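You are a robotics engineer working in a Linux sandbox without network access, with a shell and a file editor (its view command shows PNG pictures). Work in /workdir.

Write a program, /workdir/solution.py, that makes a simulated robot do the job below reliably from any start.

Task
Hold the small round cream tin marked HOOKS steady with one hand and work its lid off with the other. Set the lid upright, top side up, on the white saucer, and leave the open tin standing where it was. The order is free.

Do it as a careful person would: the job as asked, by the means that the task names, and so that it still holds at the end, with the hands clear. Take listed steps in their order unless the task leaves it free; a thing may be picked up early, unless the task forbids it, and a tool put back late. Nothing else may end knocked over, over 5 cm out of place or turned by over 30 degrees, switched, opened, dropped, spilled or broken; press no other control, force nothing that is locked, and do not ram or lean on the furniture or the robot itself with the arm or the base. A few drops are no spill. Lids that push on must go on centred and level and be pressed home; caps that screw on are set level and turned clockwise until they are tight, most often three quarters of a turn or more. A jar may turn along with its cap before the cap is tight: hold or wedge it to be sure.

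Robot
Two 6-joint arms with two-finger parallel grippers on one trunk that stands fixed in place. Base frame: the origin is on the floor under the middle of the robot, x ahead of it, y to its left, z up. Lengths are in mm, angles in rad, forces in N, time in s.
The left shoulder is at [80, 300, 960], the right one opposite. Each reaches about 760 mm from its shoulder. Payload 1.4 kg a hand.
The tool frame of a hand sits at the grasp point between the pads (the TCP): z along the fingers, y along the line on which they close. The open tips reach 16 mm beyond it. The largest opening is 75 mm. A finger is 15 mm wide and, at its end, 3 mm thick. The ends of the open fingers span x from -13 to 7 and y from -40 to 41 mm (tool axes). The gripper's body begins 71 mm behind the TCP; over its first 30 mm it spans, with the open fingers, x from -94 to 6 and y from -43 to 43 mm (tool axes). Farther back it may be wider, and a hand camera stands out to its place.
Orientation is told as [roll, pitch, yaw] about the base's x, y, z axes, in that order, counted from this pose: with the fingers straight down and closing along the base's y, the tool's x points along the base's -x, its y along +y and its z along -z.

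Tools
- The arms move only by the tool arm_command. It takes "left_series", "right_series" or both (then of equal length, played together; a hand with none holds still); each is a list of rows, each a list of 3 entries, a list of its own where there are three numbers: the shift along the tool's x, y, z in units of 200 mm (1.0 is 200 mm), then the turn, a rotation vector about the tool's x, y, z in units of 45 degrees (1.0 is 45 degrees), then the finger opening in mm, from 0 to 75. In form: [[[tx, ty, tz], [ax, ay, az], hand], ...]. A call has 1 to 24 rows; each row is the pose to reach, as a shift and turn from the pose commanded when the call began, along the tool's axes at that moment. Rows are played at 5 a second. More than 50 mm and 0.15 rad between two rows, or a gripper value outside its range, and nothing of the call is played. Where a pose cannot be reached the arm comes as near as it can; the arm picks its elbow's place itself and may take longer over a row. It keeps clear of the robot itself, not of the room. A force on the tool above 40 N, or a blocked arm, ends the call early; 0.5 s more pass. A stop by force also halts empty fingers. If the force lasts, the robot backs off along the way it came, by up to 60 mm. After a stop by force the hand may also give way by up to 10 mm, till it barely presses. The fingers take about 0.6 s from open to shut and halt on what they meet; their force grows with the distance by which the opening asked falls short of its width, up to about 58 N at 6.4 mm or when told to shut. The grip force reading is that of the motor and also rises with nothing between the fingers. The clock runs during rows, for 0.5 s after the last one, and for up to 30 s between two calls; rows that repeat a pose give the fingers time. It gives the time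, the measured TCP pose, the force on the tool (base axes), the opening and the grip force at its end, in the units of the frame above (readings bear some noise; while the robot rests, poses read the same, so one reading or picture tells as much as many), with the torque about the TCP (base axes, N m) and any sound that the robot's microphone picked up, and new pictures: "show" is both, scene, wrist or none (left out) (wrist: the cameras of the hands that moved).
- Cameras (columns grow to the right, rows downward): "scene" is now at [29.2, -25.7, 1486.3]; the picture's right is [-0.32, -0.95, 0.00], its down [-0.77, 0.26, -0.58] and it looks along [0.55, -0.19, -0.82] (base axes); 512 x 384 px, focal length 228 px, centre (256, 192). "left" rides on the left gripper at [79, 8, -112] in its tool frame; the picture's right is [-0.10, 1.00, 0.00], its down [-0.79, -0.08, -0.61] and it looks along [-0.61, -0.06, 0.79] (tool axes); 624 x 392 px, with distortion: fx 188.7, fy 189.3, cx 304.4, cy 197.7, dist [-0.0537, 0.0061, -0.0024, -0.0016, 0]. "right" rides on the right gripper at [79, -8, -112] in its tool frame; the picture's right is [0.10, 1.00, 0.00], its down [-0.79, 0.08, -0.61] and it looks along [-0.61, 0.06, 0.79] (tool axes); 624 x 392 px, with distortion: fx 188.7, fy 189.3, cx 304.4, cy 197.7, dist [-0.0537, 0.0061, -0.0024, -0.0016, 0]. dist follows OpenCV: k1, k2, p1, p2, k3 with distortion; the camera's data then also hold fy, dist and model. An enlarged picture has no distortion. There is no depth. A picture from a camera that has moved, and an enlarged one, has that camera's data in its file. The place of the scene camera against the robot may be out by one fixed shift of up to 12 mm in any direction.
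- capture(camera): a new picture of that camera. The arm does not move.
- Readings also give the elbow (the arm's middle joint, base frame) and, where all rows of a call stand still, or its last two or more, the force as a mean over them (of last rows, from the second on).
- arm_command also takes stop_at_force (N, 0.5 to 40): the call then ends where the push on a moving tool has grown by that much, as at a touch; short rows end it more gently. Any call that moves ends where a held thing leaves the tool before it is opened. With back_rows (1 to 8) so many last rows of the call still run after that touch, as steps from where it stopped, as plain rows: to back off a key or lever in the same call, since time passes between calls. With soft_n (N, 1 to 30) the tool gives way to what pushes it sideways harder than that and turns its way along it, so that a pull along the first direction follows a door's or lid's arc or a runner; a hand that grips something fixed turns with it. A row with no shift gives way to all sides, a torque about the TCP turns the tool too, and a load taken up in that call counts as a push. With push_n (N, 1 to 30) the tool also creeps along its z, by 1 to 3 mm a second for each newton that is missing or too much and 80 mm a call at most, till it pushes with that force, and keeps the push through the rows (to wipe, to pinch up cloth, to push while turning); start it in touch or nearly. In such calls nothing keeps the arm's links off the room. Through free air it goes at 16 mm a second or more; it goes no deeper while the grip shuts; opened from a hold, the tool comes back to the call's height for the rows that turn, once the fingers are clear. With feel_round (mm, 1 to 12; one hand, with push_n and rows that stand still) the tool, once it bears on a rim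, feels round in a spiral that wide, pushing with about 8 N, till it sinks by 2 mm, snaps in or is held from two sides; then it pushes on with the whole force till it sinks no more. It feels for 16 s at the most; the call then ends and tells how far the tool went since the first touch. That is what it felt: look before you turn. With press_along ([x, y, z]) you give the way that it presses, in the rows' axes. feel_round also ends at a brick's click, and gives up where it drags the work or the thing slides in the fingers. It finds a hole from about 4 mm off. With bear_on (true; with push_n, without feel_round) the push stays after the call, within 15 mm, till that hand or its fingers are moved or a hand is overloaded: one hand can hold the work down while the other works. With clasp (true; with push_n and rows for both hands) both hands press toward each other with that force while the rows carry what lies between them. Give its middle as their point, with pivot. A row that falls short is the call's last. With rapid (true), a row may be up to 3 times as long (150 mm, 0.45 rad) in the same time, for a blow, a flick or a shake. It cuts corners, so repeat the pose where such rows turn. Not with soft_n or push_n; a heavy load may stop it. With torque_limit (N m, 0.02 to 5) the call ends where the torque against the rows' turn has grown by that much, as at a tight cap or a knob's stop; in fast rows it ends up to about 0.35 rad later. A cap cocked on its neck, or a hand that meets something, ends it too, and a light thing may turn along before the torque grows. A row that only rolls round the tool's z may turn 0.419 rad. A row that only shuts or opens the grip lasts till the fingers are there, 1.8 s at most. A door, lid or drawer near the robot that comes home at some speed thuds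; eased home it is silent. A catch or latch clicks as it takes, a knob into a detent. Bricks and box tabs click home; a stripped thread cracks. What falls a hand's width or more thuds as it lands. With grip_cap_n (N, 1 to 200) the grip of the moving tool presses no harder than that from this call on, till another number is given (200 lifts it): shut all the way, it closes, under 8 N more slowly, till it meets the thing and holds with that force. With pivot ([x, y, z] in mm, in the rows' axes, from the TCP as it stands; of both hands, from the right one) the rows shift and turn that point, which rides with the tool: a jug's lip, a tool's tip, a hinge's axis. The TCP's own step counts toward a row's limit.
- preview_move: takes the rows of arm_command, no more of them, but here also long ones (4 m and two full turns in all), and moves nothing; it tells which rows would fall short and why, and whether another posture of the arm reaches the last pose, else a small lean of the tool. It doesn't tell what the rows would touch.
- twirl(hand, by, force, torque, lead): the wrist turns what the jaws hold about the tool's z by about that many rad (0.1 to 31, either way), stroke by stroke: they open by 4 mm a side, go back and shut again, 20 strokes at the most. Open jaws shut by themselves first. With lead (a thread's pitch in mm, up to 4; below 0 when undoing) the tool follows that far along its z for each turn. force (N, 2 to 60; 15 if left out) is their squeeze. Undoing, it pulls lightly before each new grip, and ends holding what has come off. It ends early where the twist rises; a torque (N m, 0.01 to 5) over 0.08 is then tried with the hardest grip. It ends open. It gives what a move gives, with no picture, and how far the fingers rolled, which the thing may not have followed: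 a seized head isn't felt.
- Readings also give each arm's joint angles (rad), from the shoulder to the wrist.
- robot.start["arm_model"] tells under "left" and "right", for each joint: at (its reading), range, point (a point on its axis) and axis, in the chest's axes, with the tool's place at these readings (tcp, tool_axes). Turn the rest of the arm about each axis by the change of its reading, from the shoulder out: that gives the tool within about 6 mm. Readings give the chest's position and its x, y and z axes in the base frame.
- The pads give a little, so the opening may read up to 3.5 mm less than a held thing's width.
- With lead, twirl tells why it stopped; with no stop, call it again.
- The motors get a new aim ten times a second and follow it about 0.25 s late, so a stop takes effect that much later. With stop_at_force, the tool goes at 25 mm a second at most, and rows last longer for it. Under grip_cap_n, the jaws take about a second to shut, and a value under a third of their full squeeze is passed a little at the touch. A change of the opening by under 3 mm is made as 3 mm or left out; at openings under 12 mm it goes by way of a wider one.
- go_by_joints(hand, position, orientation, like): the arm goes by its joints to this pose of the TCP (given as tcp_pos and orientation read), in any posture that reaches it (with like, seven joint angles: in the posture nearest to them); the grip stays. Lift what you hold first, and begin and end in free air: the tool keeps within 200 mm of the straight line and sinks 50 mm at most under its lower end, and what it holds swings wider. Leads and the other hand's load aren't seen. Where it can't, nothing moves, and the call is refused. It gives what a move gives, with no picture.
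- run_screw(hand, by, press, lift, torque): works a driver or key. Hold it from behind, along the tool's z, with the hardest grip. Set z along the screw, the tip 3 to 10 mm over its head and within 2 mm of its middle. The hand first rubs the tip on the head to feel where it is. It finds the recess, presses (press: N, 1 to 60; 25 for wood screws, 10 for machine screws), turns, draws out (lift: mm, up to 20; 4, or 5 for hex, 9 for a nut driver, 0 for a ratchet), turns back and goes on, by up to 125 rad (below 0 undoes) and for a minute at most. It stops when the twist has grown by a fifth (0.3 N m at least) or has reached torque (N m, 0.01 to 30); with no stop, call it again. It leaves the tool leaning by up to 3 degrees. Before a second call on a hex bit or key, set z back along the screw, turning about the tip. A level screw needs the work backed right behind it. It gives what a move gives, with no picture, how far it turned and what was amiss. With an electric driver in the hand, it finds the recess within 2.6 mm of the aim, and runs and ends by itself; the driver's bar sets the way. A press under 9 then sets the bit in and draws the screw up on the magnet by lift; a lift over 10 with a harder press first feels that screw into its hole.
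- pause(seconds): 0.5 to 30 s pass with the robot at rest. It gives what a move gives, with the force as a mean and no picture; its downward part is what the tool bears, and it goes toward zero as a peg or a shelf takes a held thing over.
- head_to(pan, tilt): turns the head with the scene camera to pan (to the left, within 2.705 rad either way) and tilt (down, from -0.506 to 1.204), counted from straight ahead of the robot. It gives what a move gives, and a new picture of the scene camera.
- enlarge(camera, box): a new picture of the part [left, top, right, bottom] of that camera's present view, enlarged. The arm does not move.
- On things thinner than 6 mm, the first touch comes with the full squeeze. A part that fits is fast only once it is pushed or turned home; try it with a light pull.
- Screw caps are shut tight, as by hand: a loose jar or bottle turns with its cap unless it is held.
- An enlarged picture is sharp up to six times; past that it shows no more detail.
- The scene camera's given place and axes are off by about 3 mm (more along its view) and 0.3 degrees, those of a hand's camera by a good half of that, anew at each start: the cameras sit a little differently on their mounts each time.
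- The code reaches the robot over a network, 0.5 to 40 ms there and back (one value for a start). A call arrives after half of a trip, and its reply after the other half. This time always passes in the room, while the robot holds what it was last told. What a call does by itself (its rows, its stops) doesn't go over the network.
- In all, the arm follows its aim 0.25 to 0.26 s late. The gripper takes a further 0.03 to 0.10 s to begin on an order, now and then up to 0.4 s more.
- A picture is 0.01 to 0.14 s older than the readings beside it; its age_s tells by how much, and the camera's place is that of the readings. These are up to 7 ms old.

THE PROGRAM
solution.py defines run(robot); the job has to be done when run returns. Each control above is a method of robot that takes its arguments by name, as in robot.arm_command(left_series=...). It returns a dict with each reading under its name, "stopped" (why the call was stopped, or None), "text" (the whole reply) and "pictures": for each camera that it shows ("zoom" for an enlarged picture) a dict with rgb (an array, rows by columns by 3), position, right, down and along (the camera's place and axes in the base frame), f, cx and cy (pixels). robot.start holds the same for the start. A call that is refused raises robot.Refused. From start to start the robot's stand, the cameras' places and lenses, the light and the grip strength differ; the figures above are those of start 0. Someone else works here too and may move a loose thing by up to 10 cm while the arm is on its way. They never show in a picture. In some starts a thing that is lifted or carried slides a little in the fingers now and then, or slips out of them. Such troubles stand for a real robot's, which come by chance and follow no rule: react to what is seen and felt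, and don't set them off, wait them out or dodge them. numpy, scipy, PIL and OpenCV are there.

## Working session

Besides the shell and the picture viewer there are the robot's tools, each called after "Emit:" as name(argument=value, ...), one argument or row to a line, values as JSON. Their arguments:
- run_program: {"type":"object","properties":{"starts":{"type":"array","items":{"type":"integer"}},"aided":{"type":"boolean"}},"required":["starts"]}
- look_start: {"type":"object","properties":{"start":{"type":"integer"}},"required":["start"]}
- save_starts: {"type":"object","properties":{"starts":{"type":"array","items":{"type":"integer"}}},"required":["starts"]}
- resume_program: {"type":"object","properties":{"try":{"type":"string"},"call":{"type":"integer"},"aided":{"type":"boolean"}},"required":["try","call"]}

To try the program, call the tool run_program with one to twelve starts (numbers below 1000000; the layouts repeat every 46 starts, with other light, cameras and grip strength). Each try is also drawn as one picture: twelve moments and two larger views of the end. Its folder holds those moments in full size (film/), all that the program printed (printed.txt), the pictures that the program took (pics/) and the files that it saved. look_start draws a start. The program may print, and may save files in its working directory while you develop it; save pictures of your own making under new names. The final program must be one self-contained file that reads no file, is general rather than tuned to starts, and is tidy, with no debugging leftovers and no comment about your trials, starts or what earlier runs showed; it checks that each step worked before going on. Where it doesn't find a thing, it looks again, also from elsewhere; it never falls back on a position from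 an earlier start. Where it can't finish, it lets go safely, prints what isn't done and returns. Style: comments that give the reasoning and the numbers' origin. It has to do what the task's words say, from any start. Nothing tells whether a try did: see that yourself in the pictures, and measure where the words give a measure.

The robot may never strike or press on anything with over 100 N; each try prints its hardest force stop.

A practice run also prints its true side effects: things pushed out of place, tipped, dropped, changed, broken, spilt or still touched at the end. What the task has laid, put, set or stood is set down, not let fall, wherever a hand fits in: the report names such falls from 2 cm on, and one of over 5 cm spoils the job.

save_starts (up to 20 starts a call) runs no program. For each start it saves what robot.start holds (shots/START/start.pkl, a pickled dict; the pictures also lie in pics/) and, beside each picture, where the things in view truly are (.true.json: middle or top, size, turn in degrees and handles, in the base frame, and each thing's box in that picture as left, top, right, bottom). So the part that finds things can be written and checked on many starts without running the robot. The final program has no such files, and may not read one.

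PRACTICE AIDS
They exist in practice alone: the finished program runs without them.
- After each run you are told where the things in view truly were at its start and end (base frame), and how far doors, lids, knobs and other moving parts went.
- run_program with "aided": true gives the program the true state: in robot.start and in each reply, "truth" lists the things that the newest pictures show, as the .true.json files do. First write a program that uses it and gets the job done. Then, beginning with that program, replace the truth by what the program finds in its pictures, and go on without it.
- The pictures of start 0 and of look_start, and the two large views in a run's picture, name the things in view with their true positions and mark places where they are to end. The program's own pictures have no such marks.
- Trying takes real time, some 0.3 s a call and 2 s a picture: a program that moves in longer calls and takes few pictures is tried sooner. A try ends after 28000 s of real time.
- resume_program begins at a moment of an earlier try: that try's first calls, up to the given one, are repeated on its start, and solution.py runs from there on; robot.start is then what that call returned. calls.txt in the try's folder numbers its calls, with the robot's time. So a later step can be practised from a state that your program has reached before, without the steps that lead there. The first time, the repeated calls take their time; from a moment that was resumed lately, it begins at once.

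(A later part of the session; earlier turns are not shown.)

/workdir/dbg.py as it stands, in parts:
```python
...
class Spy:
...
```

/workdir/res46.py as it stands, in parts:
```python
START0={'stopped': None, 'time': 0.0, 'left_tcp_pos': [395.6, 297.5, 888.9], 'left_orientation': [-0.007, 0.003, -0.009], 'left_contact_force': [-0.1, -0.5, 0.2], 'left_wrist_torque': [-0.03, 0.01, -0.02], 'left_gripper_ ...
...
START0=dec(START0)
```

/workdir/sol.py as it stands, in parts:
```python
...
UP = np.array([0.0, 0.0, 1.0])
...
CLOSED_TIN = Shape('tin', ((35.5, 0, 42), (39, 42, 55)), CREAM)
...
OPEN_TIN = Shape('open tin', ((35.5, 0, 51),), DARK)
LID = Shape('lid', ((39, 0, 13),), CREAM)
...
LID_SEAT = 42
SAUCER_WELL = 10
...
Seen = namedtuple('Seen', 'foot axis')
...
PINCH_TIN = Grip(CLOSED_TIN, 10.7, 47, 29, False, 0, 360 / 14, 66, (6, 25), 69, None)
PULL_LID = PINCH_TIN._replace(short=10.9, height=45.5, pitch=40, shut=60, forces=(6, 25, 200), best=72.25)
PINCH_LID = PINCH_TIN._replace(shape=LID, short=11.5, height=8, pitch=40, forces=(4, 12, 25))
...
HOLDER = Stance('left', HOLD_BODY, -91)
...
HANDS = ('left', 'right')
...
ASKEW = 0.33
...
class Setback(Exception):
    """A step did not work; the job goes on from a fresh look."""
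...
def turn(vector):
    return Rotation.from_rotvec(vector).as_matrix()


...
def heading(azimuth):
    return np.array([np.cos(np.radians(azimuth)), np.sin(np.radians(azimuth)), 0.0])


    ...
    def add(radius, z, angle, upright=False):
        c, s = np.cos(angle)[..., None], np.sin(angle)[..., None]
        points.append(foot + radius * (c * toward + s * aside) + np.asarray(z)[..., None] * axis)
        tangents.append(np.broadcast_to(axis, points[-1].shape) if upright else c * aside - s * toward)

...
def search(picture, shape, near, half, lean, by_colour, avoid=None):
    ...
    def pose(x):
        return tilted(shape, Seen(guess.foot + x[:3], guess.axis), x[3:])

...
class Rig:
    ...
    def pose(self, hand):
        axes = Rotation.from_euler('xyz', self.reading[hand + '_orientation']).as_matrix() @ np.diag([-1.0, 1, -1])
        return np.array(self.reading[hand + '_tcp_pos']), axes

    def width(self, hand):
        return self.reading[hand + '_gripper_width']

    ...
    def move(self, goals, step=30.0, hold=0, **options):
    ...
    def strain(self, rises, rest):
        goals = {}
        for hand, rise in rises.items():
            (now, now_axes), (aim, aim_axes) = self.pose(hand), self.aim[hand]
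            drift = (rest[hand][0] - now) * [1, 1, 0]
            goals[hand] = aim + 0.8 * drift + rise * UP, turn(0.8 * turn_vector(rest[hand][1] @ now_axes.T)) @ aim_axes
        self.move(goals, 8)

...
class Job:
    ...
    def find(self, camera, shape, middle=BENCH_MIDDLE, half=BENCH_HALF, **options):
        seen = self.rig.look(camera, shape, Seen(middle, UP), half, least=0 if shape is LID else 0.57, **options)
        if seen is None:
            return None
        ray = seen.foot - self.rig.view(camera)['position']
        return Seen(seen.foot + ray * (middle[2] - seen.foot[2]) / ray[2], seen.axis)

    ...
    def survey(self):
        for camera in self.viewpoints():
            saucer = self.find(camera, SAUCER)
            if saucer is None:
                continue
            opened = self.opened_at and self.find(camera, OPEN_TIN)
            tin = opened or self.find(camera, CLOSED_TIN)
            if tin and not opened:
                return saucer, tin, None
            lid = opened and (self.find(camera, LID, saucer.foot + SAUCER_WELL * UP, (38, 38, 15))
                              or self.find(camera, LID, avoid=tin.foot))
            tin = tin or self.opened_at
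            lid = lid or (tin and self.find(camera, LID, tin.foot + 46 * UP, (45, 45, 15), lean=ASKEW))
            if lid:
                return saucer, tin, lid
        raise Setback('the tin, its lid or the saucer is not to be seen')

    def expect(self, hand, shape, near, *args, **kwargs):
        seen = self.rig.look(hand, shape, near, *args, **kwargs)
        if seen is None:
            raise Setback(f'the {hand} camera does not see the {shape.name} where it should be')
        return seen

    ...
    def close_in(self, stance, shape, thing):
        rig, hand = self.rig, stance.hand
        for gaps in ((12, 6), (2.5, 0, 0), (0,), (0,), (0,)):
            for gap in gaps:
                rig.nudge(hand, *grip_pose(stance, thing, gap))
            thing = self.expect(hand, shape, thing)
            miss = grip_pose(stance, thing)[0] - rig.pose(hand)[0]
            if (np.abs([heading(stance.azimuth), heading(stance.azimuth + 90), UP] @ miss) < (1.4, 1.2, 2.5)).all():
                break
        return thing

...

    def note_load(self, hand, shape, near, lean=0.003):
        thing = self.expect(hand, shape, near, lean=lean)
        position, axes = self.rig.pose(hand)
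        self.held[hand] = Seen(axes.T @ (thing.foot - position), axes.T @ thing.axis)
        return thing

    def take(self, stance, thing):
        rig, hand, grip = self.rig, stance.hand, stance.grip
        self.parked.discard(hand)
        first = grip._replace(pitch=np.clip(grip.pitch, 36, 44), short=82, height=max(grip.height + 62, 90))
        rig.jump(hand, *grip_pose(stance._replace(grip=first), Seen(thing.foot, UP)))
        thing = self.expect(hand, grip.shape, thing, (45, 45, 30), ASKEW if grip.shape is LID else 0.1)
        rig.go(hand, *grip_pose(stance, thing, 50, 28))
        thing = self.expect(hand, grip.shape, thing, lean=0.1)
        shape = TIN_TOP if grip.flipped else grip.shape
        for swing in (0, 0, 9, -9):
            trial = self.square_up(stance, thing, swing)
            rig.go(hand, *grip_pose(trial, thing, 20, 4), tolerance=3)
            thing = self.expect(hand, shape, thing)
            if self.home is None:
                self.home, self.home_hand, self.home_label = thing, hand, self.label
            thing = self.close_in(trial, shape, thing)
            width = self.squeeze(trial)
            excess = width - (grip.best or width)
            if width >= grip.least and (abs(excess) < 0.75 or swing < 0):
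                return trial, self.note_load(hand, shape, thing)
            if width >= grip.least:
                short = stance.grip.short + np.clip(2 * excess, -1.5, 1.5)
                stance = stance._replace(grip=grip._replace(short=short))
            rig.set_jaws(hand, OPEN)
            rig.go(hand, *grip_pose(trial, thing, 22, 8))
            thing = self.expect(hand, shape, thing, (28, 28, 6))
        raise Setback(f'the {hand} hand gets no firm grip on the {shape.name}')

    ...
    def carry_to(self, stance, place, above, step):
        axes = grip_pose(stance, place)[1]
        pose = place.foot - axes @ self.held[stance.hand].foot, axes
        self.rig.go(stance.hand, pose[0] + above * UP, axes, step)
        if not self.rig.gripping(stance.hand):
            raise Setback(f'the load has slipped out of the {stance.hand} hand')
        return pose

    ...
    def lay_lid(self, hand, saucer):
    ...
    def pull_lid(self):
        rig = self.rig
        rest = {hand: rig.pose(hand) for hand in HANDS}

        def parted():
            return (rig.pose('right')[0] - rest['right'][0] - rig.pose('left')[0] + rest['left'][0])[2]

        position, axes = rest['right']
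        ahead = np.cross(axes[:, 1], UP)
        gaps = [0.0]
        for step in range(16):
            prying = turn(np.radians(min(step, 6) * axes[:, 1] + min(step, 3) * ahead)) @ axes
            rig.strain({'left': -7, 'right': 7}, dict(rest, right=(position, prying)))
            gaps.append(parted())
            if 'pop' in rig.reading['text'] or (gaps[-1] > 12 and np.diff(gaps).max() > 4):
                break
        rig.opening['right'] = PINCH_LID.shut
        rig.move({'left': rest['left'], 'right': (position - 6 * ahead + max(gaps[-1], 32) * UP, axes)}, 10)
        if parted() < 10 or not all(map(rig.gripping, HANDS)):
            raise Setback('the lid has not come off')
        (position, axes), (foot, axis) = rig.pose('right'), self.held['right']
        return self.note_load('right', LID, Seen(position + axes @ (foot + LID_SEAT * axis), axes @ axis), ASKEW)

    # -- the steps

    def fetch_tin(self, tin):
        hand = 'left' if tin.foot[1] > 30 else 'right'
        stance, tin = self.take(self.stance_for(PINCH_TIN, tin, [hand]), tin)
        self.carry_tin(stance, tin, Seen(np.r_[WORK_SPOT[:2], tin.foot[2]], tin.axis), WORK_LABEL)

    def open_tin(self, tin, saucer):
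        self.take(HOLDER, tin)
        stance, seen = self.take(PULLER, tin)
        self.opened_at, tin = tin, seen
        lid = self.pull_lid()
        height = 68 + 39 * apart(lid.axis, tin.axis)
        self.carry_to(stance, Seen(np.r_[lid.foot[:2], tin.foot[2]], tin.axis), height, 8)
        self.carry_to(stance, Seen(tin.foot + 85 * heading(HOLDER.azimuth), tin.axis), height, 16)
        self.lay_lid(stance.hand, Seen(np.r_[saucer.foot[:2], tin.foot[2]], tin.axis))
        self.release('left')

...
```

Emit:
resume_program(
  try="053_start60",
  call=94,
  aided=true,
)

```text
start 60: the program ran to its end; ended at 103 s after 17 calls; force stops 0; side effects: tin is still touched; tin/cap is still touched; picture: runs/057_start60/film.png
truly, at the start (base frame, mm): tin middle [670.0, -50.0, 886.0], turned -90.0 degrees; pink-rimmed saucer middle [630.0, -250.0, 868.0], turned -90.0 degrees; tin lid middle [670.0, -50.0, 908.0], turned -90.0 degrees; marker pen middle [780.0, -360.0, 869.0], turned -82.0 degrees; contents card middle [805.0, -220.0, 860.0], turned -90.0 degrees; rabbit figurine middle [809.0, 421.0, 910.0], turned 160.0 degrees; wrapped bundle middle [830.0, 300.0, 888.0], turned -80.0 degrees
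truly, at the end (base frame, mm): tin middle [540.0, 16.0, 887.0], turned -68.0 degrees; tin lid middle [544.0, 56.0, 993.0], turned -72.0 degrees; rubber stamp middle [790.0, -70.0, 898.0], turned -90.0 degrees; pink-rimmed saucer middle [630.0, -250.0, 868.0], turned -90.0 degrees; small parcel middle [832.0, 110.0, 905.0], turned -90.0 degrees; ink pad middle [875.0, -80.0, 866.0], turned -90.0 degrees; contents card middle [805.0, -220.0, 860.0], turned -90.0 degrees; wrapped bundle middle [830.0, 300.0, 888.0], turned -80.0 degrees; parcel scale tare key middle [960.0, 40.0, 895.0], slid to -0.0 (shut 0.0, open 3.0)
truly, parts that move: parcel scale tare key slides from 0 (shut) to 3 (open) mm: -0 at the start, -0 to -0 on the way, -0 at the end
0 71.6 at -1 1 lead 3 3 roll 0.1 0.2 lroll 0.0
1 71.3 at -2 2 lead 4 8 roll -0.4 -0.6 lroll -0.1
2 71.0 at -2 3 lead 6 14 roll -1.4 -1.7 lroll -0.4
3 71.0 at 0 6 lead 6 19 roll -3.2 -2.3 lroll -0.5
4 70.0 at -2 6 lead 8 25 roll -4.8 -2.9 lroll -0.8
5 70.0 at -2 8 lead 10 30 roll -5.5 -3.2 lroll -0.8
6 69.6 at -6 14 lead 15 32 roll -6.6 -2.4 lroll -1.9
7 69.3 at -6 14 lead 20 38 roll -6.5 -2.0 lroll -1.8
8 69.3 at -5 14 lead 24 45 roll -6.0 -2.1 lroll -1.4
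9 69.3 at -5 15 lead 28 51 roll -6.0 -2.1 lroll -1.6
10 69.3 at -5 15 lead 31 58 roll -5.8 -2.3 lroll -1.5
11 69.0 at -4 15 lead 35 66 roll -5.5 -2.7 lroll -1.4
12 69.0 at -4 15 lead 38 72 roll -5.4 -3.2 lroll -1.1
13 69.0 at -4 16 lead 41 79 roll -5.4 -3.6 lroll -1.0
14 69.0 at -3 16 lead 43 86 roll -5.4 -4.1 lroll -1.0
15 68.6 at 30 89 lead 12 19 roll -9.3 -0.8 lroll -0.1
POP
```

```bash
cd /workdir && cat > mkres.py <<'E'
# build a resume experiment from the pre-pull state of a run:  mkres.py RUN RISE PITCH ROLL YAW FWD (expressions in k)
import sys,re
run,rise,pitch,roll,yaw,fwd=sys.argv[1:7]
L=open(f'runs/{run}/log.txt').read().split('\n'); i=[k for k,l in enumerate(L) if l.startswith('PULL_LID')][0]
num=lambda s:[float(x) for x in s.split()]
st={}
for l in L[:i]:
    m=re.match(r'  jaws \d+ .*? ([lr]) p=.*p-aim=\[([^]]*)\] rot=\[([^]]*)\]',l)
    if m: st[m[1]]=(num(m[2]),num(m[3]))
head=open('res46.py').read().split('def run(robot)')[0]
body=f'''
def run(robot):
    spy=Spy(robot); spy.start=START0
    job=Job(spy); rig=job.rig; rig.reading=spy.pause(seconds=.5)
    for h,(pa,rot),op in (('left',{st['l']},55),('right',{st['r']},60)):
        p,R=rig.pose(h); rig.aim[h]=(p-pa,turn(np.radians(rot)).T@R); rig.opening[h]=op
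    rest={{h:rig.pose(h) for h in HANDS}}; position,axes=rest['right']; ahead=np.cross(axes[:,1],UP); w0=rig.width('right'); out=[]
    for k in range(16):
        prying=turn(np.radians(({pitch})*axes[:,1]+({roll})*ahead+({yaw})*UP))@axes
        rig.strain({{'left':-7,'right':{rise}}},dict(rest,right=(position+({fwd})*ahead,prying)))
        p,R=rig.pose('right'); a,Ra=rig.aim['right']
        out.append(f"{{rig.width('right')-69:.1f}}/{{(a-p)@ahead:.0f}}/{{a[2]-p[2]:.0f}}/{{np.array(rig.reading['right_wrist_torque'])@axes[:,1]:.1f}}")
        if 'pop' in rig.reading['text']: out.append(f'POP {{k}} at {{(p-position)@ahead:.0f}} {{p[2]-position[2]:.0f}}'); break
    print(' '.join(out))
'''
open('solution.py','w').write(open('sol.py').read()+open('dbg.py').read()+head+body)
E
python3 mkres.py 053_start60 7 "3*min(max(k-3,0),4)" 0 0 0
```

```text
(no output)
```

Emit:
resume_program(
  try="053_start60",
  call=94,
)

```text
start 60: the program ran to its end; ended at 97 s after 10 calls; force stops 0; side effects: tin is still touched; tin/cap is still touched; picture: runs/058_start60/film.png
truly, at the start (base frame, mm): tin middle [670.0, -50.0, 886.0], turned -90.0 degrees; pink-rimmed saucer middle [630.0, -250.0, 868.0], turned -90.0 degrees; tin lid middle [670.0, -50.0, 908.0], turned -90.0 degrees; marker pen middle [780.0, -360.0, 869.0], turned -82.0 degrees; contents card middle [805.0, -220.0, 860.0], turned -90.0 degrees; rabbit figurine middle [809.0, 421.0, 910.0], turned 160.0 degrees; wrapped bundle middle [830.0, 300.0, 888.0], turned -80.0 degrees
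truly, at the end (base frame, mm): tin middle [536.0, 18.0, 887.0], turned -70.0 degrees; tin lid middle [540.0, 34.0, 940.0], turned -73.0 degrees; rubber stamp middle [790.0, -70.0, 898.0], turned -90.0 degrees; pink-rimmed saucer middle [630.0, -250.0, 868.0], turned -90.0 degrees; small parcel middle [832.0, 110.0, 905.0], turned -90.0 degrees; ink pad middle [875.0, -80.0, 866.0], turned -90.0 degrees; contents card middle [805.0, -220.0, 860.0], turned -90.0 degrees; wrapped bundle middle [830.0, 300.0, 888.0], turned -80.0 degrees; parcel scale tare key middle [960.0, 40.0, 895.0], slid to -0.0 (shut 0.0, open 3.0)
truly, parts that move: parcel scale tare key slides from 0 (shut) to 3 (open) mm: -0 at the start, -0 to -0 on the way, -0 at the end
2.6/3/2/-0.1 2.3/4/8/-0.1 2.0/6/13/-0.0 2.0/8/19/-0.1 2.0/13/24/-0.1 0.6/18/29/-0.0 0.3/23/34/0.0 0.3/26/40/-0.1 0.3/15/22/0.1 POP 8 at 11 38
```

```bash
cd /workdir && python3 mkres.py 053_start60 7 "2.5*min(k,6)" 0 0 0
```

```text
(no output)
```

Emit:
resume_program(
  try="053_start60",
  call=94,
)

```text
start 60: the program ran to its end; ended at 101 s after 15 calls; force stops 0; side effects: tin is still touched; tin/cap is still touched; picture: runs/059_start60/film.png
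truly, at the start (base frame, mm): tin middle [670.0, -50.0, 886.0], turned -90.0 degrees; pink-rimmed saucer middle [630.0, -250.0, 868.0], turned -90.0 degrees; tin lid middle [670.0, -50.0, 908.0], turned -90.0 degrees; marker pen middle [780.0, -360.0, 869.0], turned -82.0 degrees; contents card middle [805.0, -220.0, 860.0], turned -90.0 degrees; rabbit figurine middle [809.0, 421.0, 910.0], turned 160.0 degrees; wrapped bundle middle [830.0, 300.0, 888.0], turned -80.0 degrees
truly, at the end (base frame, mm): tin middle [537.0, 18.0, 886.0], turned -70.0 degrees; tin lid middle [538.0, 54.0, 981.0], turned -71.0 degrees; rubber stamp middle [790.0, -70.0, 898.0], turned -90.0 degrees; pink-rimmed saucer middle [630.0, -250.0, 868.0], turned -90.0 degrees; small parcel middle [832.0, 110.0, 905.0], turned -90.0 degrees; ink pad middle [875.0, -80.0, 866.0], turned -90.0 degrees; contents card middle [805.0, -220.0, 860.0], turned -90.0 degrees; wrapped bundle middle [830.0, 300.0, 888.0], turned -80.0 degrees; parcel scale tare key middle [960.0, 40.0, 895.0], slid to -0.0 (shut 0.0, open 3.0)
truly, parts that move: parcel scale tare key slides from 0 (shut) to 3 (open) mm: -0 at the start, -0 to -0 on the way, -0 at the end
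2.6/3/2/-0.1 2.3/5/8/-0.0 2.0/8/12/-0.1 2.0/10/17/-0.0 2.0/13/23/-0.1 0.3/18/27/-0.0 0.3/22/32/0.1 0.3/25/39/0.0 0.3/27/44/0.2 0.3/30/51/0.1 0.3/33/59/0.0 0.0/35/65/0.0 0.0/37/71/0.3 0.0/9/18/-0.1 POP 13 at 27 76
```

```bash
cd /workdir && python3 mkres.py 053_start60 7 "6*(k%2)*(k>1)" 0 0 0
```

```text
(no output)
```

Emit:
resume_program(
  try="053_start60",
  call=94,
)

```text
start 60: the program ran to its end; ended at 102 s after 15 calls; force stops 0; side effects: tin is still touched; tin/cap is still touched; picture: runs/060_start60/film.png
truly, at the start (base frame, mm): tin middle [670.0, -50.0, 886.0], turned -90.0 degrees; pink-rimmed saucer middle [630.0, -250.0, 868.0], turned -90.0 degrees; tin lid middle [670.0, -50.0, 908.0], turned -90.0 degrees; marker pen middle [780.0, -360.0, 869.0], turned -82.0 degrees; contents card middle [805.0, -220.0, 860.0], turned -90.0 degrees; rabbit figurine middle [809.0, 421.0, 910.0], turned 160.0 degrees; wrapped bundle middle [830.0, 300.0, 888.0], turned -80.0 degrees
truly, at the end (base frame, mm): tin middle [537.0, 19.0, 886.0], turned -70.0 degrees; tin lid middle [538.0, 63.0, 978.0], turned -68.0 degrees; rubber stamp middle [790.0, -70.0, 898.0], turned -90.0 degrees; pink-rimmed saucer middle [630.0, -250.0, 868.0], turned -90.0 degrees; small parcel middle [832.0, 110.0, 905.0], turned -90.0 degrees; ink pad middle [875.0, -80.0, 866.0], turned -90.0 degrees; contents card middle [805.0, -220.0, 860.0], turned -90.0 degrees; wrapped bundle middle [830.0, 300.0, 888.0], turned -80.0 degrees; parcel scale tare key middle [960.0, 40.0, 895.0], slid to -0.0 (shut 0.0, open 3.0)
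truly, parts that move: parcel scale tare key slides from 0 (shut) to 3 (open) mm: -0 at the start, -0 to -0 on the way, -0 at the end
2.6/3/2/-0.1 2.3/4/8/-0.1 2.0/6/13/-0.0 2.0/10/18/-0.1 2.0/13/26/0.0 0.6/18/30/-0.0 0.3/22/38/0.3 0.3/27/43/0.1 0.3/30/51/0.3 0.3/34/56/0.1 0.0/37/63/0.3 0.0/39/68/0.0 0.0/41/76/0.3 0.0/6/20/0.2 POP 13 at 35 74
```

```bash
cd /workdir && python3 mkres.py 053_start60 7 "min(k,6)" "4*(-1)**k*(k>2)" 0 0
```

```text
(no output)
```

Emit:
resume_program(
  try="053_start60",
  call=94,
)

```text
start 60: the program ran to its end; ended at 95 s after 8 calls; force stops 0; side effects: tin is still touched; tin/cap is still touched; picture: runs/061_start60/film.png
truly, at the start (base frame, mm): tin middle [670.0, -50.0, 886.0], turned -90.0 degrees; pink-rimmed saucer middle [630.0, -250.0, 868.0], turned -90.0 degrees; tin lid middle [670.0, -50.0, 908.0], turned -90.0 degrees; marker pen middle [780.0, -360.0, 869.0], turned -82.0 degrees; contents card middle [805.0, -220.0, 860.0], turned -90.0 degrees; rabbit figurine middle [809.0, 421.0, 910.0], turned 160.0 degrees; wrapped bundle middle [830.0, 300.0, 888.0], turned -80.0 degrees
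truly, at the end (base frame, mm): tin middle [533.0, 19.0, 888.0], turned -71.0 degrees; tin lid middle [538.0, 34.0, 943.0], turned -73.0 degrees; rubber stamp middle [790.0, -70.0, 898.0], turned -90.0 degrees; pink-rimmed saucer middle [630.0, -250.0, 868.0], turned -90.0 degrees; small parcel middle [832.0, 110.0, 905.0], turned -90.0 degrees; ink pad middle [875.0, -80.0, 866.0], turned -90.0 degrees; contents card middle [805.0, -220.0, 860.0], turned -90.0 degrees; wrapped bundle middle [830.0, 300.0, 888.0], turned -80.0 degrees; parcel scale tare key middle [960.0, 40.0, 895.0], slid to -0.0 (shut 0.0, open 3.0)
truly, parts that move: parcel scale tare key slides from 0 (shut) to 3 (open) mm: -0 at the start, -0 to -0 on the way, -0 at the end
2.6/3/3/-0.1 2.3/5/7/0.0 2.0/8/13/-0.1 2.0/9/19/-0.0 0.6/14/22/0.1 0.6/18/29/0.1 0.6/7/8/0.2 POP 6 at 10 37
```

```bash
cd /workdir && python3 mkres.py 053_start60 7 0 0 0 0
```

```text
(no output)
```

Emit:
resume_program(
  try="053_start60",
  call=94,
)

```text
start 60: the program ran to its end; ended at 99 s after 14 calls; force stops 0; side effects: tin is still touched; tin/cap is still touched; picture: runs/062_start60/film.png
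truly, at the start (base frame, mm): tin middle [670.0, -50.0, 886.0], turned -90.0 degrees; pink-rimmed saucer middle [630.0, -250.0, 868.0], turned -90.0 degrees; tin lid middle [670.0, -50.0, 908.0], turned -90.0 degrees; marker pen middle [780.0, -360.0, 869.0], turned -82.0 degrees; contents card middle [805.0, -220.0, 860.0], turned -90.0 degrees; rabbit figurine middle [809.0, 421.0, 910.0], turned 160.0 degrees; wrapped bundle middle [830.0, 300.0, 888.0], turned -80.0 degrees
truly, at the end (base frame, mm): tin middle [536.0, 19.0, 887.0], turned -70.0 degrees; tin lid middle [536.0, 52.0, 984.0], turned -70.0 degrees; rubber stamp middle [790.0, -70.0, 898.0], turned -90.0 degrees; pink-rimmed saucer middle [630.0, -250.0, 868.0], turned -90.0 degrees; small parcel middle [832.0, 110.0, 905.0], turned -90.0 degrees; ink pad middle [875.0, -80.0, 866.0], turned -90.0 degrees; contents card middle [805.0, -220.0, 860.0], turned -90.0 degrees; wrapped bundle middle [830.0, 300.0, 888.0], turned -80.0 degrees; parcel scale tare key middle [960.0, 40.0, 895.0], slid to -0.0 (shut 0.0, open 3.0)
truly, parts that move: parcel scale tare key slides from 0 (shut) to 3 (open) mm: -0 at the start, -0 to -0 on the way, -0 at the end
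2.6/3/2/-0.1 2.3/4/8/-0.1 2.0/6/13/-0.0 2.0/8/19/-0.1 2.0/11/26/-0.1 2.0/13/33/0.0 2.0/16/39/0.0 2.0/20/46/0.0 1.0/23/52/0.1 1.0/27/58/0.0 1.0/30/64/0.2 1.0/33/71/0.1 0.6/6/15/0.3 POP 12 at 26 73
```

```bash
cd /workdir && python3 mkres.py 053_start60 7 0 "4*(-1)**k*(k>1)" 0 0
```

```text
(no output)
```

Emit:
resume_program(
  try="053_start60",
  call=94,
)

```text
start 60: the program ran to its end; ended at 99 s after 12 calls; force stops 0; side effects: tin is still touched; tin/cap is still touched; picture: runs/063_start60/film.png
truly, at the start (base frame, mm): tin middle [670.0, -50.0, 886.0], turned -90.0 degrees; pink-rimmed saucer middle [630.0, -250.0, 868.0], turned -90.0 degrees; tin lid middle [670.0, -50.0, 908.0], turned -90.0 degrees; marker pen middle [780.0, -360.0, 869.0], turned -82.0 degrees; contents card middle [805.0, -220.0, 860.0], turned -90.0 degrees; rabbit figurine middle [809.0, 421.0, 910.0], turned 160.0 degrees; wrapped bundle middle [830.0, 300.0, 888.0], turned -80.0 degrees
truly, at the end (base frame, mm): tin middle [535.0, 20.0, 888.0], turned -70.0 degrees; tin lid middle [539.0, 41.0, 951.0], turned -72.0 degrees; rubber stamp middle [790.0, -70.0, 898.0], turned -90.0 degrees; pink-rimmed saucer middle [630.0, -250.0, 868.0], turned -90.0 degrees; small parcel middle [832.0, 110.0, 905.0], turned -90.0 degrees; ink pad middle [875.0, -80.0, 866.0], turned -90.0 degrees; contents card middle [805.0, -220.0, 860.0], turned -90.0 degrees; wrapped bundle middle [830.0, 300.0, 888.0], turned -80.0 degrees; parcel scale tare key middle [960.0, 40.0, 895.0], slid to -0.0 (shut 0.0, open 3.0)
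truly, parts that move: parcel scale tare key slides from 0 (shut) to 3 (open) mm: -0 at the start, -0 to -0 on the way, -0 at the end
2.6/3/2/-0.1 2.3/4/8/-0.1 2.0/8/14/-0.1 2.0/10/20/0.1 2.0/14/26/-0.0 1.0/18/32/-0.1 0.6/22/38/0.0 0.6/25/44/0.1 0.6/28/51/0.1 0.6/31/58/0.2 0.3/14/30/0.2 POP 10 at 16 44
```

```bash
cd /workdir && python3 mkres.py 049_start5 7 0 "4*(-1)**k*(k>1)" 0 0
```

```text
(no output)
```

Emit:
resume_program(
  try="049_start5",
  call=101,
)

```text
start 5: the program ran to its end; ended at 101 s after 10 calls; force stops 0; side effects: tin is still touched; tin/cap is still touched; picture: runs/064_start5/film.png
truly, at the start (base frame, mm): tin middle [670.0, -50.0, 886.0], turned -90.0 degrees; pink-rimmed saucer middle [630.0, -250.0, 868.0], turned -90.0 degrees; tin lid middle [670.0, -50.0, 908.0], turned -90.0 degrees; marker pen middle [780.0, -360.0, 869.0], turned -82.0 degrees; contents card middle [805.0, -220.0, 860.0], turned -90.0 degrees; rabbit figurine middle [809.0, 421.0, 910.0], turned 160.0 degrees; wrapped bundle middle [830.0, 300.0, 888.0], turned -80.0 degrees
truly, at the end (base frame, mm): tin middle [541.0, 19.0, 887.0], turned -73.0 degrees; tin lid middle [545.0, 37.0, 944.0], turned -75.0 degrees; rubber stamp middle [790.0, -70.0, 898.0], turned -90.0 degrees; pink-rimmed saucer middle [630.0, -250.0, 868.0], turned -90.0 degrees; small parcel middle [832.0, 110.0, 905.0], turned -90.0 degrees; ink pad middle [875.0, -80.0, 866.0], turned -90.0 degrees; contents card middle [805.0, -220.0, 860.0], turned -90.0 degrees; wrapped bundle middle [830.0, 300.0, 888.0], turned -80.0 degrees; parcel scale tare key middle [960.0, 40.0, 895.0], slid to -0.0 (shut 0.0, open 3.0)
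truly, parts that move: parcel scale tare key slides from 0 (shut) to 3 (open) mm: -0 at the start, -0 to -0 on the way, -0 at the end; label dial turns from 0 (shut) to 180 (open) degrees: 0 at the start, 0 to 0 on the way, 0 at the end; label printer print key slides from 0 (shut) to 3 (open) mm: -0 at the start, -0 to -0 on the way, -0 at the end
2.8/2/3/-0.1 2.2/4/9/-0.1 2.0/7/15/0.2 2.0/9/21/0.1 0.8/13/26/0.1 0.8/16/33/0.1 0.8/19/40/0.1 0.5/22/46/0.0 0.5/9/24/0.2 POP 8 at 13 36
```

```bash
cd /workdir && python3 mkres.py 049_start32 7 0 "4*(-1)**k*(k>1)" 0 0
```

```text
(no output)
```

Emit:
resume_program(
  try="049_start32",
  call=101,
)

```text
start 32: the program ran to its end; ended at 101 s after 10 calls; force stops 0; side effects: tin is still touched; tin/cap is still touched; picture: runs/065_start32/film.png
truly, at the start (base frame, mm): tin middle [670.0, -50.0, 886.0], turned -90.0 degrees; pink-rimmed saucer middle [630.0, -250.0, 868.0], turned -90.0 degrees; tin lid middle [670.0, -50.0, 908.0], turned -90.0 degrees; marker pen middle [780.0, -360.0, 869.0], turned -82.0 degrees; contents card middle [805.0, -220.0, 860.0], turned -90.0 degrees; rabbit figurine middle [809.0, 421.0, 910.0], turned 160.0 degrees; wrapped bundle middle [830.0, 300.0, 888.0], turned -80.0 degrees
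truly, at the end (base frame, mm): tin middle [536.0, 21.0, 888.0], turned -71.0 degrees; tin lid middle [543.0, 36.0, 947.0], turned -73.0 degrees; rubber stamp middle [790.0, -70.0, 898.0], turned -90.0 degrees; pink-rimmed saucer middle [630.0, -250.0, 868.0], turned -90.0 degrees; small parcel middle [832.0, 110.0, 905.0], turned -90.0 degrees; ink pad middle [875.0, -80.0, 866.0], turned -90.0 degrees; contents card middle [805.0, -220.0, 860.0], turned -90.0 degrees; wrapped bundle middle [830.0, 300.0, 888.0], turned -80.0 degrees; parcel scale tare key middle [960.0, 40.0, 895.0], slid to -0.0 (shut 0.0, open 3.0)
truly, parts that move: parcel scale tare key slides from 0 (shut) to 3 (open) mm: -0 at the start, -0 to -0 on the way, -0 at the end; label dial turns from 0 (shut) to 180 (open) degrees: 0 at the start, 0 to 0 on the way, 0 at the end
2.2/2/2/-0.1 2.2/4/7/-0.1 1.9/7/13/0.0 1.9/8/20/0.2 1.1/12/26/0.0 1.0/15/32/0.1 0.6/19/38/0.1 0.5/21/44/0.2 0.4/8/20/0.1 POP 8 at 12 39
```

```bash
cd /workdir && python3 mkres.py 049_start32 7 0 "min(2*k,10)" 0 0
```

```text
(no output)
```

Emit:
resume_program(
  try="049_start32",
  call=101,
)

```text
start 32: the program crashed; ended at 99 s after 7 calls; force stops 0; side effects: tin is still touched; picture: runs/066_start32/film.png
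truly, at the start (base frame, mm): tin middle [670.0, -50.0, 886.0], turned -90.0 degrees; pink-rimmed saucer middle [630.0, -250.0, 868.0], turned -90.0 degrees; tin lid middle [670.0, -50.0, 908.0], turned -90.0 degrees; marker pen middle [780.0, -360.0, 869.0], turned -82.0 degrees; contents card middle [805.0, -220.0, 860.0], turned -90.0 degrees; rabbit figurine middle [809.0, 421.0, 910.0], turned 160.0 degrees; wrapped bundle middle [830.0, 300.0, 888.0], turned -80.0 degrees
truly, at the end (base frame, mm): tin middle [538.0, 22.0, 889.0], turned -64.0 degrees; tin lid middle [538.0, 23.0, 911.0], turned -67.0 degrees; pink-rimmed saucer middle [630.0, -250.0, 868.0], turned -90.0 degrees; rubber stamp middle [790.0, -70.0, 898.0], turned -90.0 degrees; small parcel middle [832.0, 110.0, 905.0], turned -90.0 degrees; contents card middle [805.0, -220.0, 860.0], turned -90.0 degrees; ink pad middle [875.0, -80.0, 866.0], turned -90.0 degrees; wrapped bundle middle [830.0, 300.0, 888.0], turned -80.0 degrees; parcel scale tare key middle [960.0, 40.0, 895.0], slid to -0.0 (shut 0.0, open 3.0); marker pen middle [780.0, -360.0, 869.0], turned -82.0 degrees
truly, parts that move: parcel scale tare key slides from 0 (shut) to 3 (open) mm: -0 at the start, -0 to -0 on the way, -0 at the end
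Traceback (most recent call last):
  File "solution.py", line 872, in run
    rig.strain({'left':-7,'right':7},dict(rest,right=(position+(0)*ahead,prying)))
    ~~~~~~~~~~^^^^^^^^^^^^^^^^^^^^^^^^^^^^^^^^^^^^^^^^^^^^^^^^^^^^^^^^^^^^^^^^^^^^
  File "solution.py", line 397, in strain
    self.move(goals, 8)
    ~~~~~~~~~^^^^^^^^^^
  File "solution.py", line 805, in g
    try: r=f(*a,**k)
           ~^^^^^^^^
  File "solution.py", line 359, in move
    raise Setback(f"a move ended early ({self.reading['stopped'] or 'out of reach'})")
<run_path>.Setback: a move ended early (stopped in row 2 (right hand): the held thing left the tool; the commanded pose is now the measured one)
```

```bash
cd /workdir && python3 mkres.py 049_start32 7 "min(k,8)" "min(k,8)" 0 0
```

```text
(no output)
```

Emit:
resume_program(
  try="049_start32",
  call=101,
)

```text
start 32: the program ran to its end; ended at 99 s after 8 calls; force stops 0; side effects: tin is still touched; tin/cap is still touched; picture: runs/067_start32/film.png
truly, at the start (base frame, mm): tin middle [670.0, -50.0, 886.0], turned -90.0 degrees; pink-rimmed saucer middle [630.0, -250.0, 868.0], turned -90.0 degrees; tin lid middle [670.0, -50.0, 908.0], turned -90.0 degrees; marker pen middle [780.0, -360.0, 869.0], turned -82.0 degrees; contents card middle [805.0, -220.0, 860.0], turned -90.0 degrees; rabbit figurine middle [809.0, 421.0, 910.0], turned 160.0 degrees; wrapped bundle middle [830.0, 300.0, 888.0], turned -80.0 degrees
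truly, at the end (base frame, mm): tin middle [535.0, 22.0, 888.0], turned -71.0 degrees; tin lid middle [535.0, 35.0, 940.0], turned -75.0 degrees; rubber stamp middle [790.0, -70.0, 898.0], turned -90.0 degrees; pink-rimmed saucer middle [630.0, -250.0, 868.0], turned -90.0 degrees; small parcel middle [832.0, 110.0, 905.0], turned -90.0 degrees; ink pad middle [875.0, -80.0, 866.0], turned -90.0 degrees; contents card middle [805.0, -220.0, 860.0], turned -90.0 degrees; wrapped bundle middle [830.0, 300.0, 888.0], turned -80.0 degrees; parcel scale tare key middle [960.0, 40.0, 895.0], slid to -0.0 (shut 0.0, open 3.0)
truly, parts that move: parcel scale tare key slides from 0 (shut) to 3 (open) mm: -0 at the start, -0 to -0 on the way, -0 at the end
2.2/2/2/-0.1 2.0/3/8/-0.1 1.8/6/14/-0.0 0.6/10/19/-0.1 0.4/13/25/-0.0 0.4/16/30/0.0 0.4/6/12/0.1 POP 6 at 9 34
```

```bash
cd /workdir && python3 mkres.py 049_start5 7 "min(k,8)" "min(k,8)" 0 0
```

```text
(no output)
```

Emit:
resume_program(
  try="049_start5",
  call=101,
)

```text
start 5: the program ran to its end; ended at 96 s after 5 calls; force stops 0; side effects: tin is still touched; tin/cap is still touched; picture: runs/068_start5/film.png
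truly, at the start (base frame, mm): tin middle [670.0, -50.0, 886.0], turned -90.0 degrees; pink-rimmed saucer middle [630.0, -250.0, 868.0], turned -90.0 degrees; tin lid middle [670.0, -50.0, 908.0], turned -90.0 degrees; marker pen middle [780.0, -360.0, 869.0], turned -82.0 degrees; contents card middle [805.0, -220.0, 860.0], turned -90.0 degrees; rabbit figurine middle [809.0, 421.0, 910.0], turned 160.0 degrees; wrapped bundle middle [830.0, 300.0, 888.0], turned -80.0 degrees
truly, at the end (base frame, mm): tin middle [539.0, 19.0, 887.0], turned -74.0 degrees; tin lid middle [539.0, 21.0, 918.0], turned -78.0 degrees; rubber stamp middle [790.0, -70.0, 898.0], turned -90.0 degrees; pink-rimmed saucer middle [630.0, -250.0, 868.0], turned -90.0 degrees; small parcel middle [832.0, 110.0, 905.0], turned -90.0 degrees; ink pad middle [875.0, -80.0, 866.0], turned -90.0 degrees; contents card middle [805.0, -220.0, 860.0], turned -90.0 degrees; wrapped bundle middle [830.0, 300.0, 888.0], turned -80.0 degrees; parcel scale tare key middle [960.0, 40.0, 895.0], slid to -0.0 (shut 0.0, open 3.0); marker pen middle [780.0, -360.0, 869.0], turned -82.0 degrees
truly, parts that move: parcel scale tare key slides from 0 (shut) to 3 (open) mm: -0 at the start, -0 to -0 on the way, -0 at the end
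2.8/2/4/-0.0 2.2/4/9/-0.1 2.0/7/14/-0.1 0.8/8/12/0.0 POP 3 at -2 13
```

```bash
cd /workdir && python3 mkres.py 053_start60 7 "min(k,8)" "min(k,8)" 0 0
```

```text
(no output)
```

Emit:
resume_program(
  try="053_start60",
  call=94,
)

```text
start 60: the program ran to its end; ended at 95 s after 8 calls; force stops 0; side effects: tin is still touched; tin/cap is still touched; picture: runs/069_start60/film.png
truly, at the start (base frame, mm): tin middle [670.0, -50.0, 886.0], turned -90.0 degrees; pink-rimmed saucer middle [630.0, -250.0, 868.0], turned -90.0 degrees; tin lid middle [670.0, -50.0, 908.0], turned -90.0 degrees; marker pen middle [780.0, -360.0, 869.0], turned -82.0 degrees; contents card middle [805.0, -220.0, 860.0], turned -90.0 degrees; rabbit figurine middle [809.0, 421.0, 910.0], turned 160.0 degrees; wrapped bundle middle [830.0, 300.0, 888.0], turned -80.0 degrees
truly, at the end (base frame, mm): tin middle [535.0, 20.0, 887.0], turned -70.0 degrees; tin lid middle [535.0, 29.0, 930.0], turned -75.0 degrees; rubber stamp middle [790.0, -70.0, 898.0], turned -90.0 degrees; pink-rimmed saucer middle [630.0, -250.0, 868.0], turned -90.0 degrees; small parcel middle [832.0, 110.0, 905.0], turned -90.0 degrees; ink pad middle [875.0, -80.0, 866.0], turned -90.0 degrees; contents card middle [805.0, -220.0, 860.0], turned -90.0 degrees; wrapped bundle middle [830.0, 300.0, 888.0], turned -80.0 degrees; parcel scale tare key middle [960.0, 40.0, 895.0], slid to -0.0 (shut 0.0, open 3.0); marker pen middle [780.0, -360.0, 869.0], turned -82.0 degrees
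truly, parts that move: parcel scale tare key slides from 0 (shut) to 3 (open) mm: -0 at the start, -0 to -0 on the way, -0 at the end
2.6/3/3/-0.1 2.3/4/8/-0.1 2.0/7/14/-0.1 2.0/11/19/-0.1 0.6/15/24/0.0 0.6/18/30/-0.1 0.3/15/21/0.2 POP 6 at 3 24
```

```bash
cd /workdir && grep -h "scene.* LID" runs/053_start60/log.txt | cut -c1-95 | head -8; echo; grep -h "scene.* LID.*ax\[.*\(1[0-9]\|2[0-9]\)\.[0-9]" runs/05[012]_*/log.txt | grep -v NONE | sed -e 's/ saucer\[[^]]*\]y-*[0-9]*t[0-9]*//' -e 's/  */ /g' | awk '{k=$0; sub(/.*\|/,"",k); if(!(k in s)){s[k]=1; print}}' | cut -c1-170 | head -24
```

```text
  look 133 scene #25 LID [ 625.1 -279.7  858.5] ax[0. 0.] q=0.00 sc=0.28 NONE | tin[536.  19. 8
  look 134 scene #26 LID [ 639.8 -217.1  878.1] ax[0. 0.] q=0.00 sc=0.34 NONE | tin[536.  19. 8
  look 135 scene #27 LID [528.   18.1 912.2] ax[-19.1  13.4] q=0.70 sc=0.63  | tin[536.  19. 88
  look 150 scene #31 LID [ 648.4 -223.6  858.2] ax[0. 0.] q=0.00 sc=0.28 NONE | tin[536.  19. 8
  look 151 scene #32 LID [ 655.  -223.   850.8] ax[0. 0.] q=0.00 sc=0.32 NONE | tin[536.  19. 8
  look 152 scene #33 LID [523.   17.  917.7] ax[-18.4 -16.3] q=0.64 sc=0.62  | tin[536.  19. 88
  look 242 scene #59 LID [ 625.1 -279.6  858.5] ax[0. 0.] q=0.00 sc=0.28 NONE | tin[525.  30. 8
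  look 243 scene #60 LID [ 638.  -217.1  876.4] ax[0. 0.] q=0.00 sc=0.31 NONE | tin[525.  30. 8

 look 149 scene #30 LID [540.1 42. 909.1] ax[ 1. 19.5] q=0.80 sc=0.79 | tin[538. 21. 886.]y-70t0 in lid[539. 44. 911.]y-77t20
 look 130 scene #27 LID [505.6 18.3 935.4] ax[-12.4 19.7] q=0.68 sc=0.60 | tin[541. 21. 886.]y-69t0 in lid[ 468. 467. 1009.]y-120t15
 look 147 scene #33 LID [511.5 17.8 929. ] ax[-15.2 20.3] q=0.78 sc=0.60 | tin[541. 21. 886.]y-69t0 in lid[ 467. 466. 1009.]y-120t15
 look 167 scene #40 LID [514.2 17.7 926. ] ax[-15.6 19.9] q=0.68 sc=0.60 | tin[541. 21. 886.]y-69t0 in lid[ 467. 466. 1010.]y-120t15
 look 201 scene #52 LID [507.9 17.9 932.8] ax[-14.4 19.5] q=0.60 sc=0.59 | tin[541. 21. 886.]y-69t0 in lid[ 467. 466. 1011.]y-120t15
 look 146 scene #26 LID [535. 27.8 911.8] ax[ 1.8 15.1] q=0.76 sc=0.73 | tin[538. 26. 886.]y-71t0 in lid[537. 38. 913.]y-81t15
 look 142 scene #33 LID [539.2 13.5 879.6] ax[-24.6 -14.7] q=0.39 sc=0.47 | tin[530. 21. 886.]y-74t0
 look 158 scene #30 LID [555. 2.4 907.6] ax[ 1.9 -14.2] q=0.82 sc=0.69 | tin[541. 9. 886.]y-70t0
 look 128 scene #24 LID [548.8 23.4 910.2] ax[ 7.9 16.2] q=0.79 sc=0.71 | tin[540. 11. 886.]y-71t0
 look 132 scene #27 LID [522. 62.6 914.6] ax[-15.8 16.4] q=0.68 sc=0.53 | tin[537. 62. 886.]y-69t0
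 look 131 scene #25 LID [449.9 48.4 990.5] ax[-23.9 -15.7] q=0.59 sc=0.49 | tin[535. 63. 886.]y-74t0
 look 133 scene #25 LID [533.7 69.6 914.6] ax[ 1.3 15.7] q=0.76 sc=0.65 | tin[534. 64. 886.]y-69t0 in lid[534. 78. 913.]y-64t16
 look 171 scene #38 LID [527.8 46.7 913. ] ax[-20.1 14.1] q=0.71 sc=0.61 | tin[540. 47. 886.]y-70t0
```

```bash
cd /workdir && python3 - <<'E'
import glob,re
for f in sorted(glob.glob('runs/05[0-3]_*/log.txt')+glob.glob('runs/035_start47/log.txt')):
    L=[l for l in open(f) if ' scene ' in l]; seen=set()
    for i,l in enumerate(L):
        m=re.search(r'LID \[ *([-\d.]+) +([-\d.]+) +([\d.]+) *\] ax.* sc=([\d.]+)  \|',l)
        if m and float(m[3])>895:
            o=[x for x in L[max(0,i-4):i] if 'OPEN_TIN' in x][-1]
            seen.add(('open' if 'NONE' not in o else 'covered',m[4],''.join(re.findall(r'in lid(\[.*?\])',l))))
    if seen: print(f[5:-8],sorted(seen)[:1])
E
python3 - <<'E'
s=open('/workdir/sol.py').read()
a=s.index("        position, axes = rest['right']"); b=s.index("    # -- the steps")
s=s[:a]+'''        position, axes = rest['right']
        ahead = np.cross(axes[:, 1], UP)
        gaps = [0.0]
        for tilt in (0, 1, 2, 3, 4, 5, 6, 6) + (2, 6) * 4:
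            prying = turn(np.radians(tilt) * (axes[:, 1] + ahead)) @ axes
            rig.strain({'left': -7, 'right': 7}, dict(rest, right=(position, prying)))
            gaps.append(parted())
            if 'pop' in rig.reading['text'] or (gaps[-1] > 12 and np.diff(gaps).max() > 4):
                break
        rig.opening['right'] = PINCH_LID.shut
        rig.move({'left': rest['left'], 'right': (position - 6 * ahead + max(gaps[-1], 36) * UP, axes)}, 10)
        if parted() < 14 or not all(map(rig.gripping, HANDS)):
            raise Setback('the lid has not come off')
        foot, axis = self.held['right']
        self.held['right'] = Seen(foot + LID_SEAT * axis, axis)

'''+s[b:]
a=s.index("        lid = self.pull_lid()\n"); b=s.index("        self.lay_lid(stance.hand, Seen(np.r_[saucer")
s=s[:a]+'''        self.pull_lid()
        self.carry_to(stance, Seen(tin.foot + 85 * heading(HOLDER.azimuth), tin.axis), LID_SEAT + 30, 16)
'''+s[b:]
a=s.index("    def note_load"); b=s.index("    def take(")
s=s[:a]+s[b:]
s=s.replace('''                return trial, self.note_load(hand, shape, thing)
''','''                thing = self.expect(hand, shape, thing)
                position, axes = rig.pose(hand)
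                self.held[hand] = Seen(axes.T @ (thing.foot - position), axes.T @ thing.axis)
                return trial, thing
''')
a=s.index("            opened = self.opened_at and"); b=s.index("            if lid:\n                return saucer, tin, lid")
s=s[:a]+'''            tin = self.opened_at and self.find(camera, OPEN_TIN)
            if tin:
                lid = (self.find(camera, LID, saucer.foot + SAUCER_WELL * UP, (38, 38, 15))
                       or self.find(camera, LID, avoid=tin.foot))
            else:
                closed = self.find(camera, CLOSED_TIN)
                if closed:
                    return saucer, closed, None
                tin = self.opened_at
                lid = tin and self.find(camera, LID, tin.foot + 46 * UP, (45, 45, 15), lean=ASKEW)
'''+s[b:]
s=s.replace("short=10.9, height=45.5, pitch=40, shut=60, forces=(6, 25, 200), best=72.25","short=10.7, height=45.5, pitch=40, shut=60, forces=(6, 25, 200), best=72.35")
open('/workdir/sol.py','w').write(s)
d=open('/workdir/dbg.py').read()
import re
d=re.sub(r"if nm=='pull_lid': print\(.*","if nm=='pull_lid': print('pull',STATE['dn'],s.rig.width('right'),s.rig.reading['right_grasp_force'])",d)
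open('/workdir/dbg.py','w').write(d)
E
cat sol.py dbg.py > solution.py
```

```text
050_start4 [('covered', '0.79', '[539.  44. 911.]')]
050_start9 [('covered', '0.68', '')]
051_start11 [('open', '0.59', '[ 467.  466. 1011.]')]
051_start14 [('covered', '0.73', '[537.  38. 913.]')]
051_start19 [('covered', '0.47', '')]
051_start3 [('covered', '0.67', '')]
051_start6 [('covered', '0.69', '')]
051_start8 [('covered', '0.71', '')]
052_start11 [('open', '0.53', '')]
052_start19 [('covered', '0.49', '')]
052_start3 [('covered', '0.64', '[534.  78. 913.]')]
052_start6 [('open', '0.53', '')]
053_start60 [('open', '0.61', '[ 464.  470. 1004.]')]
```

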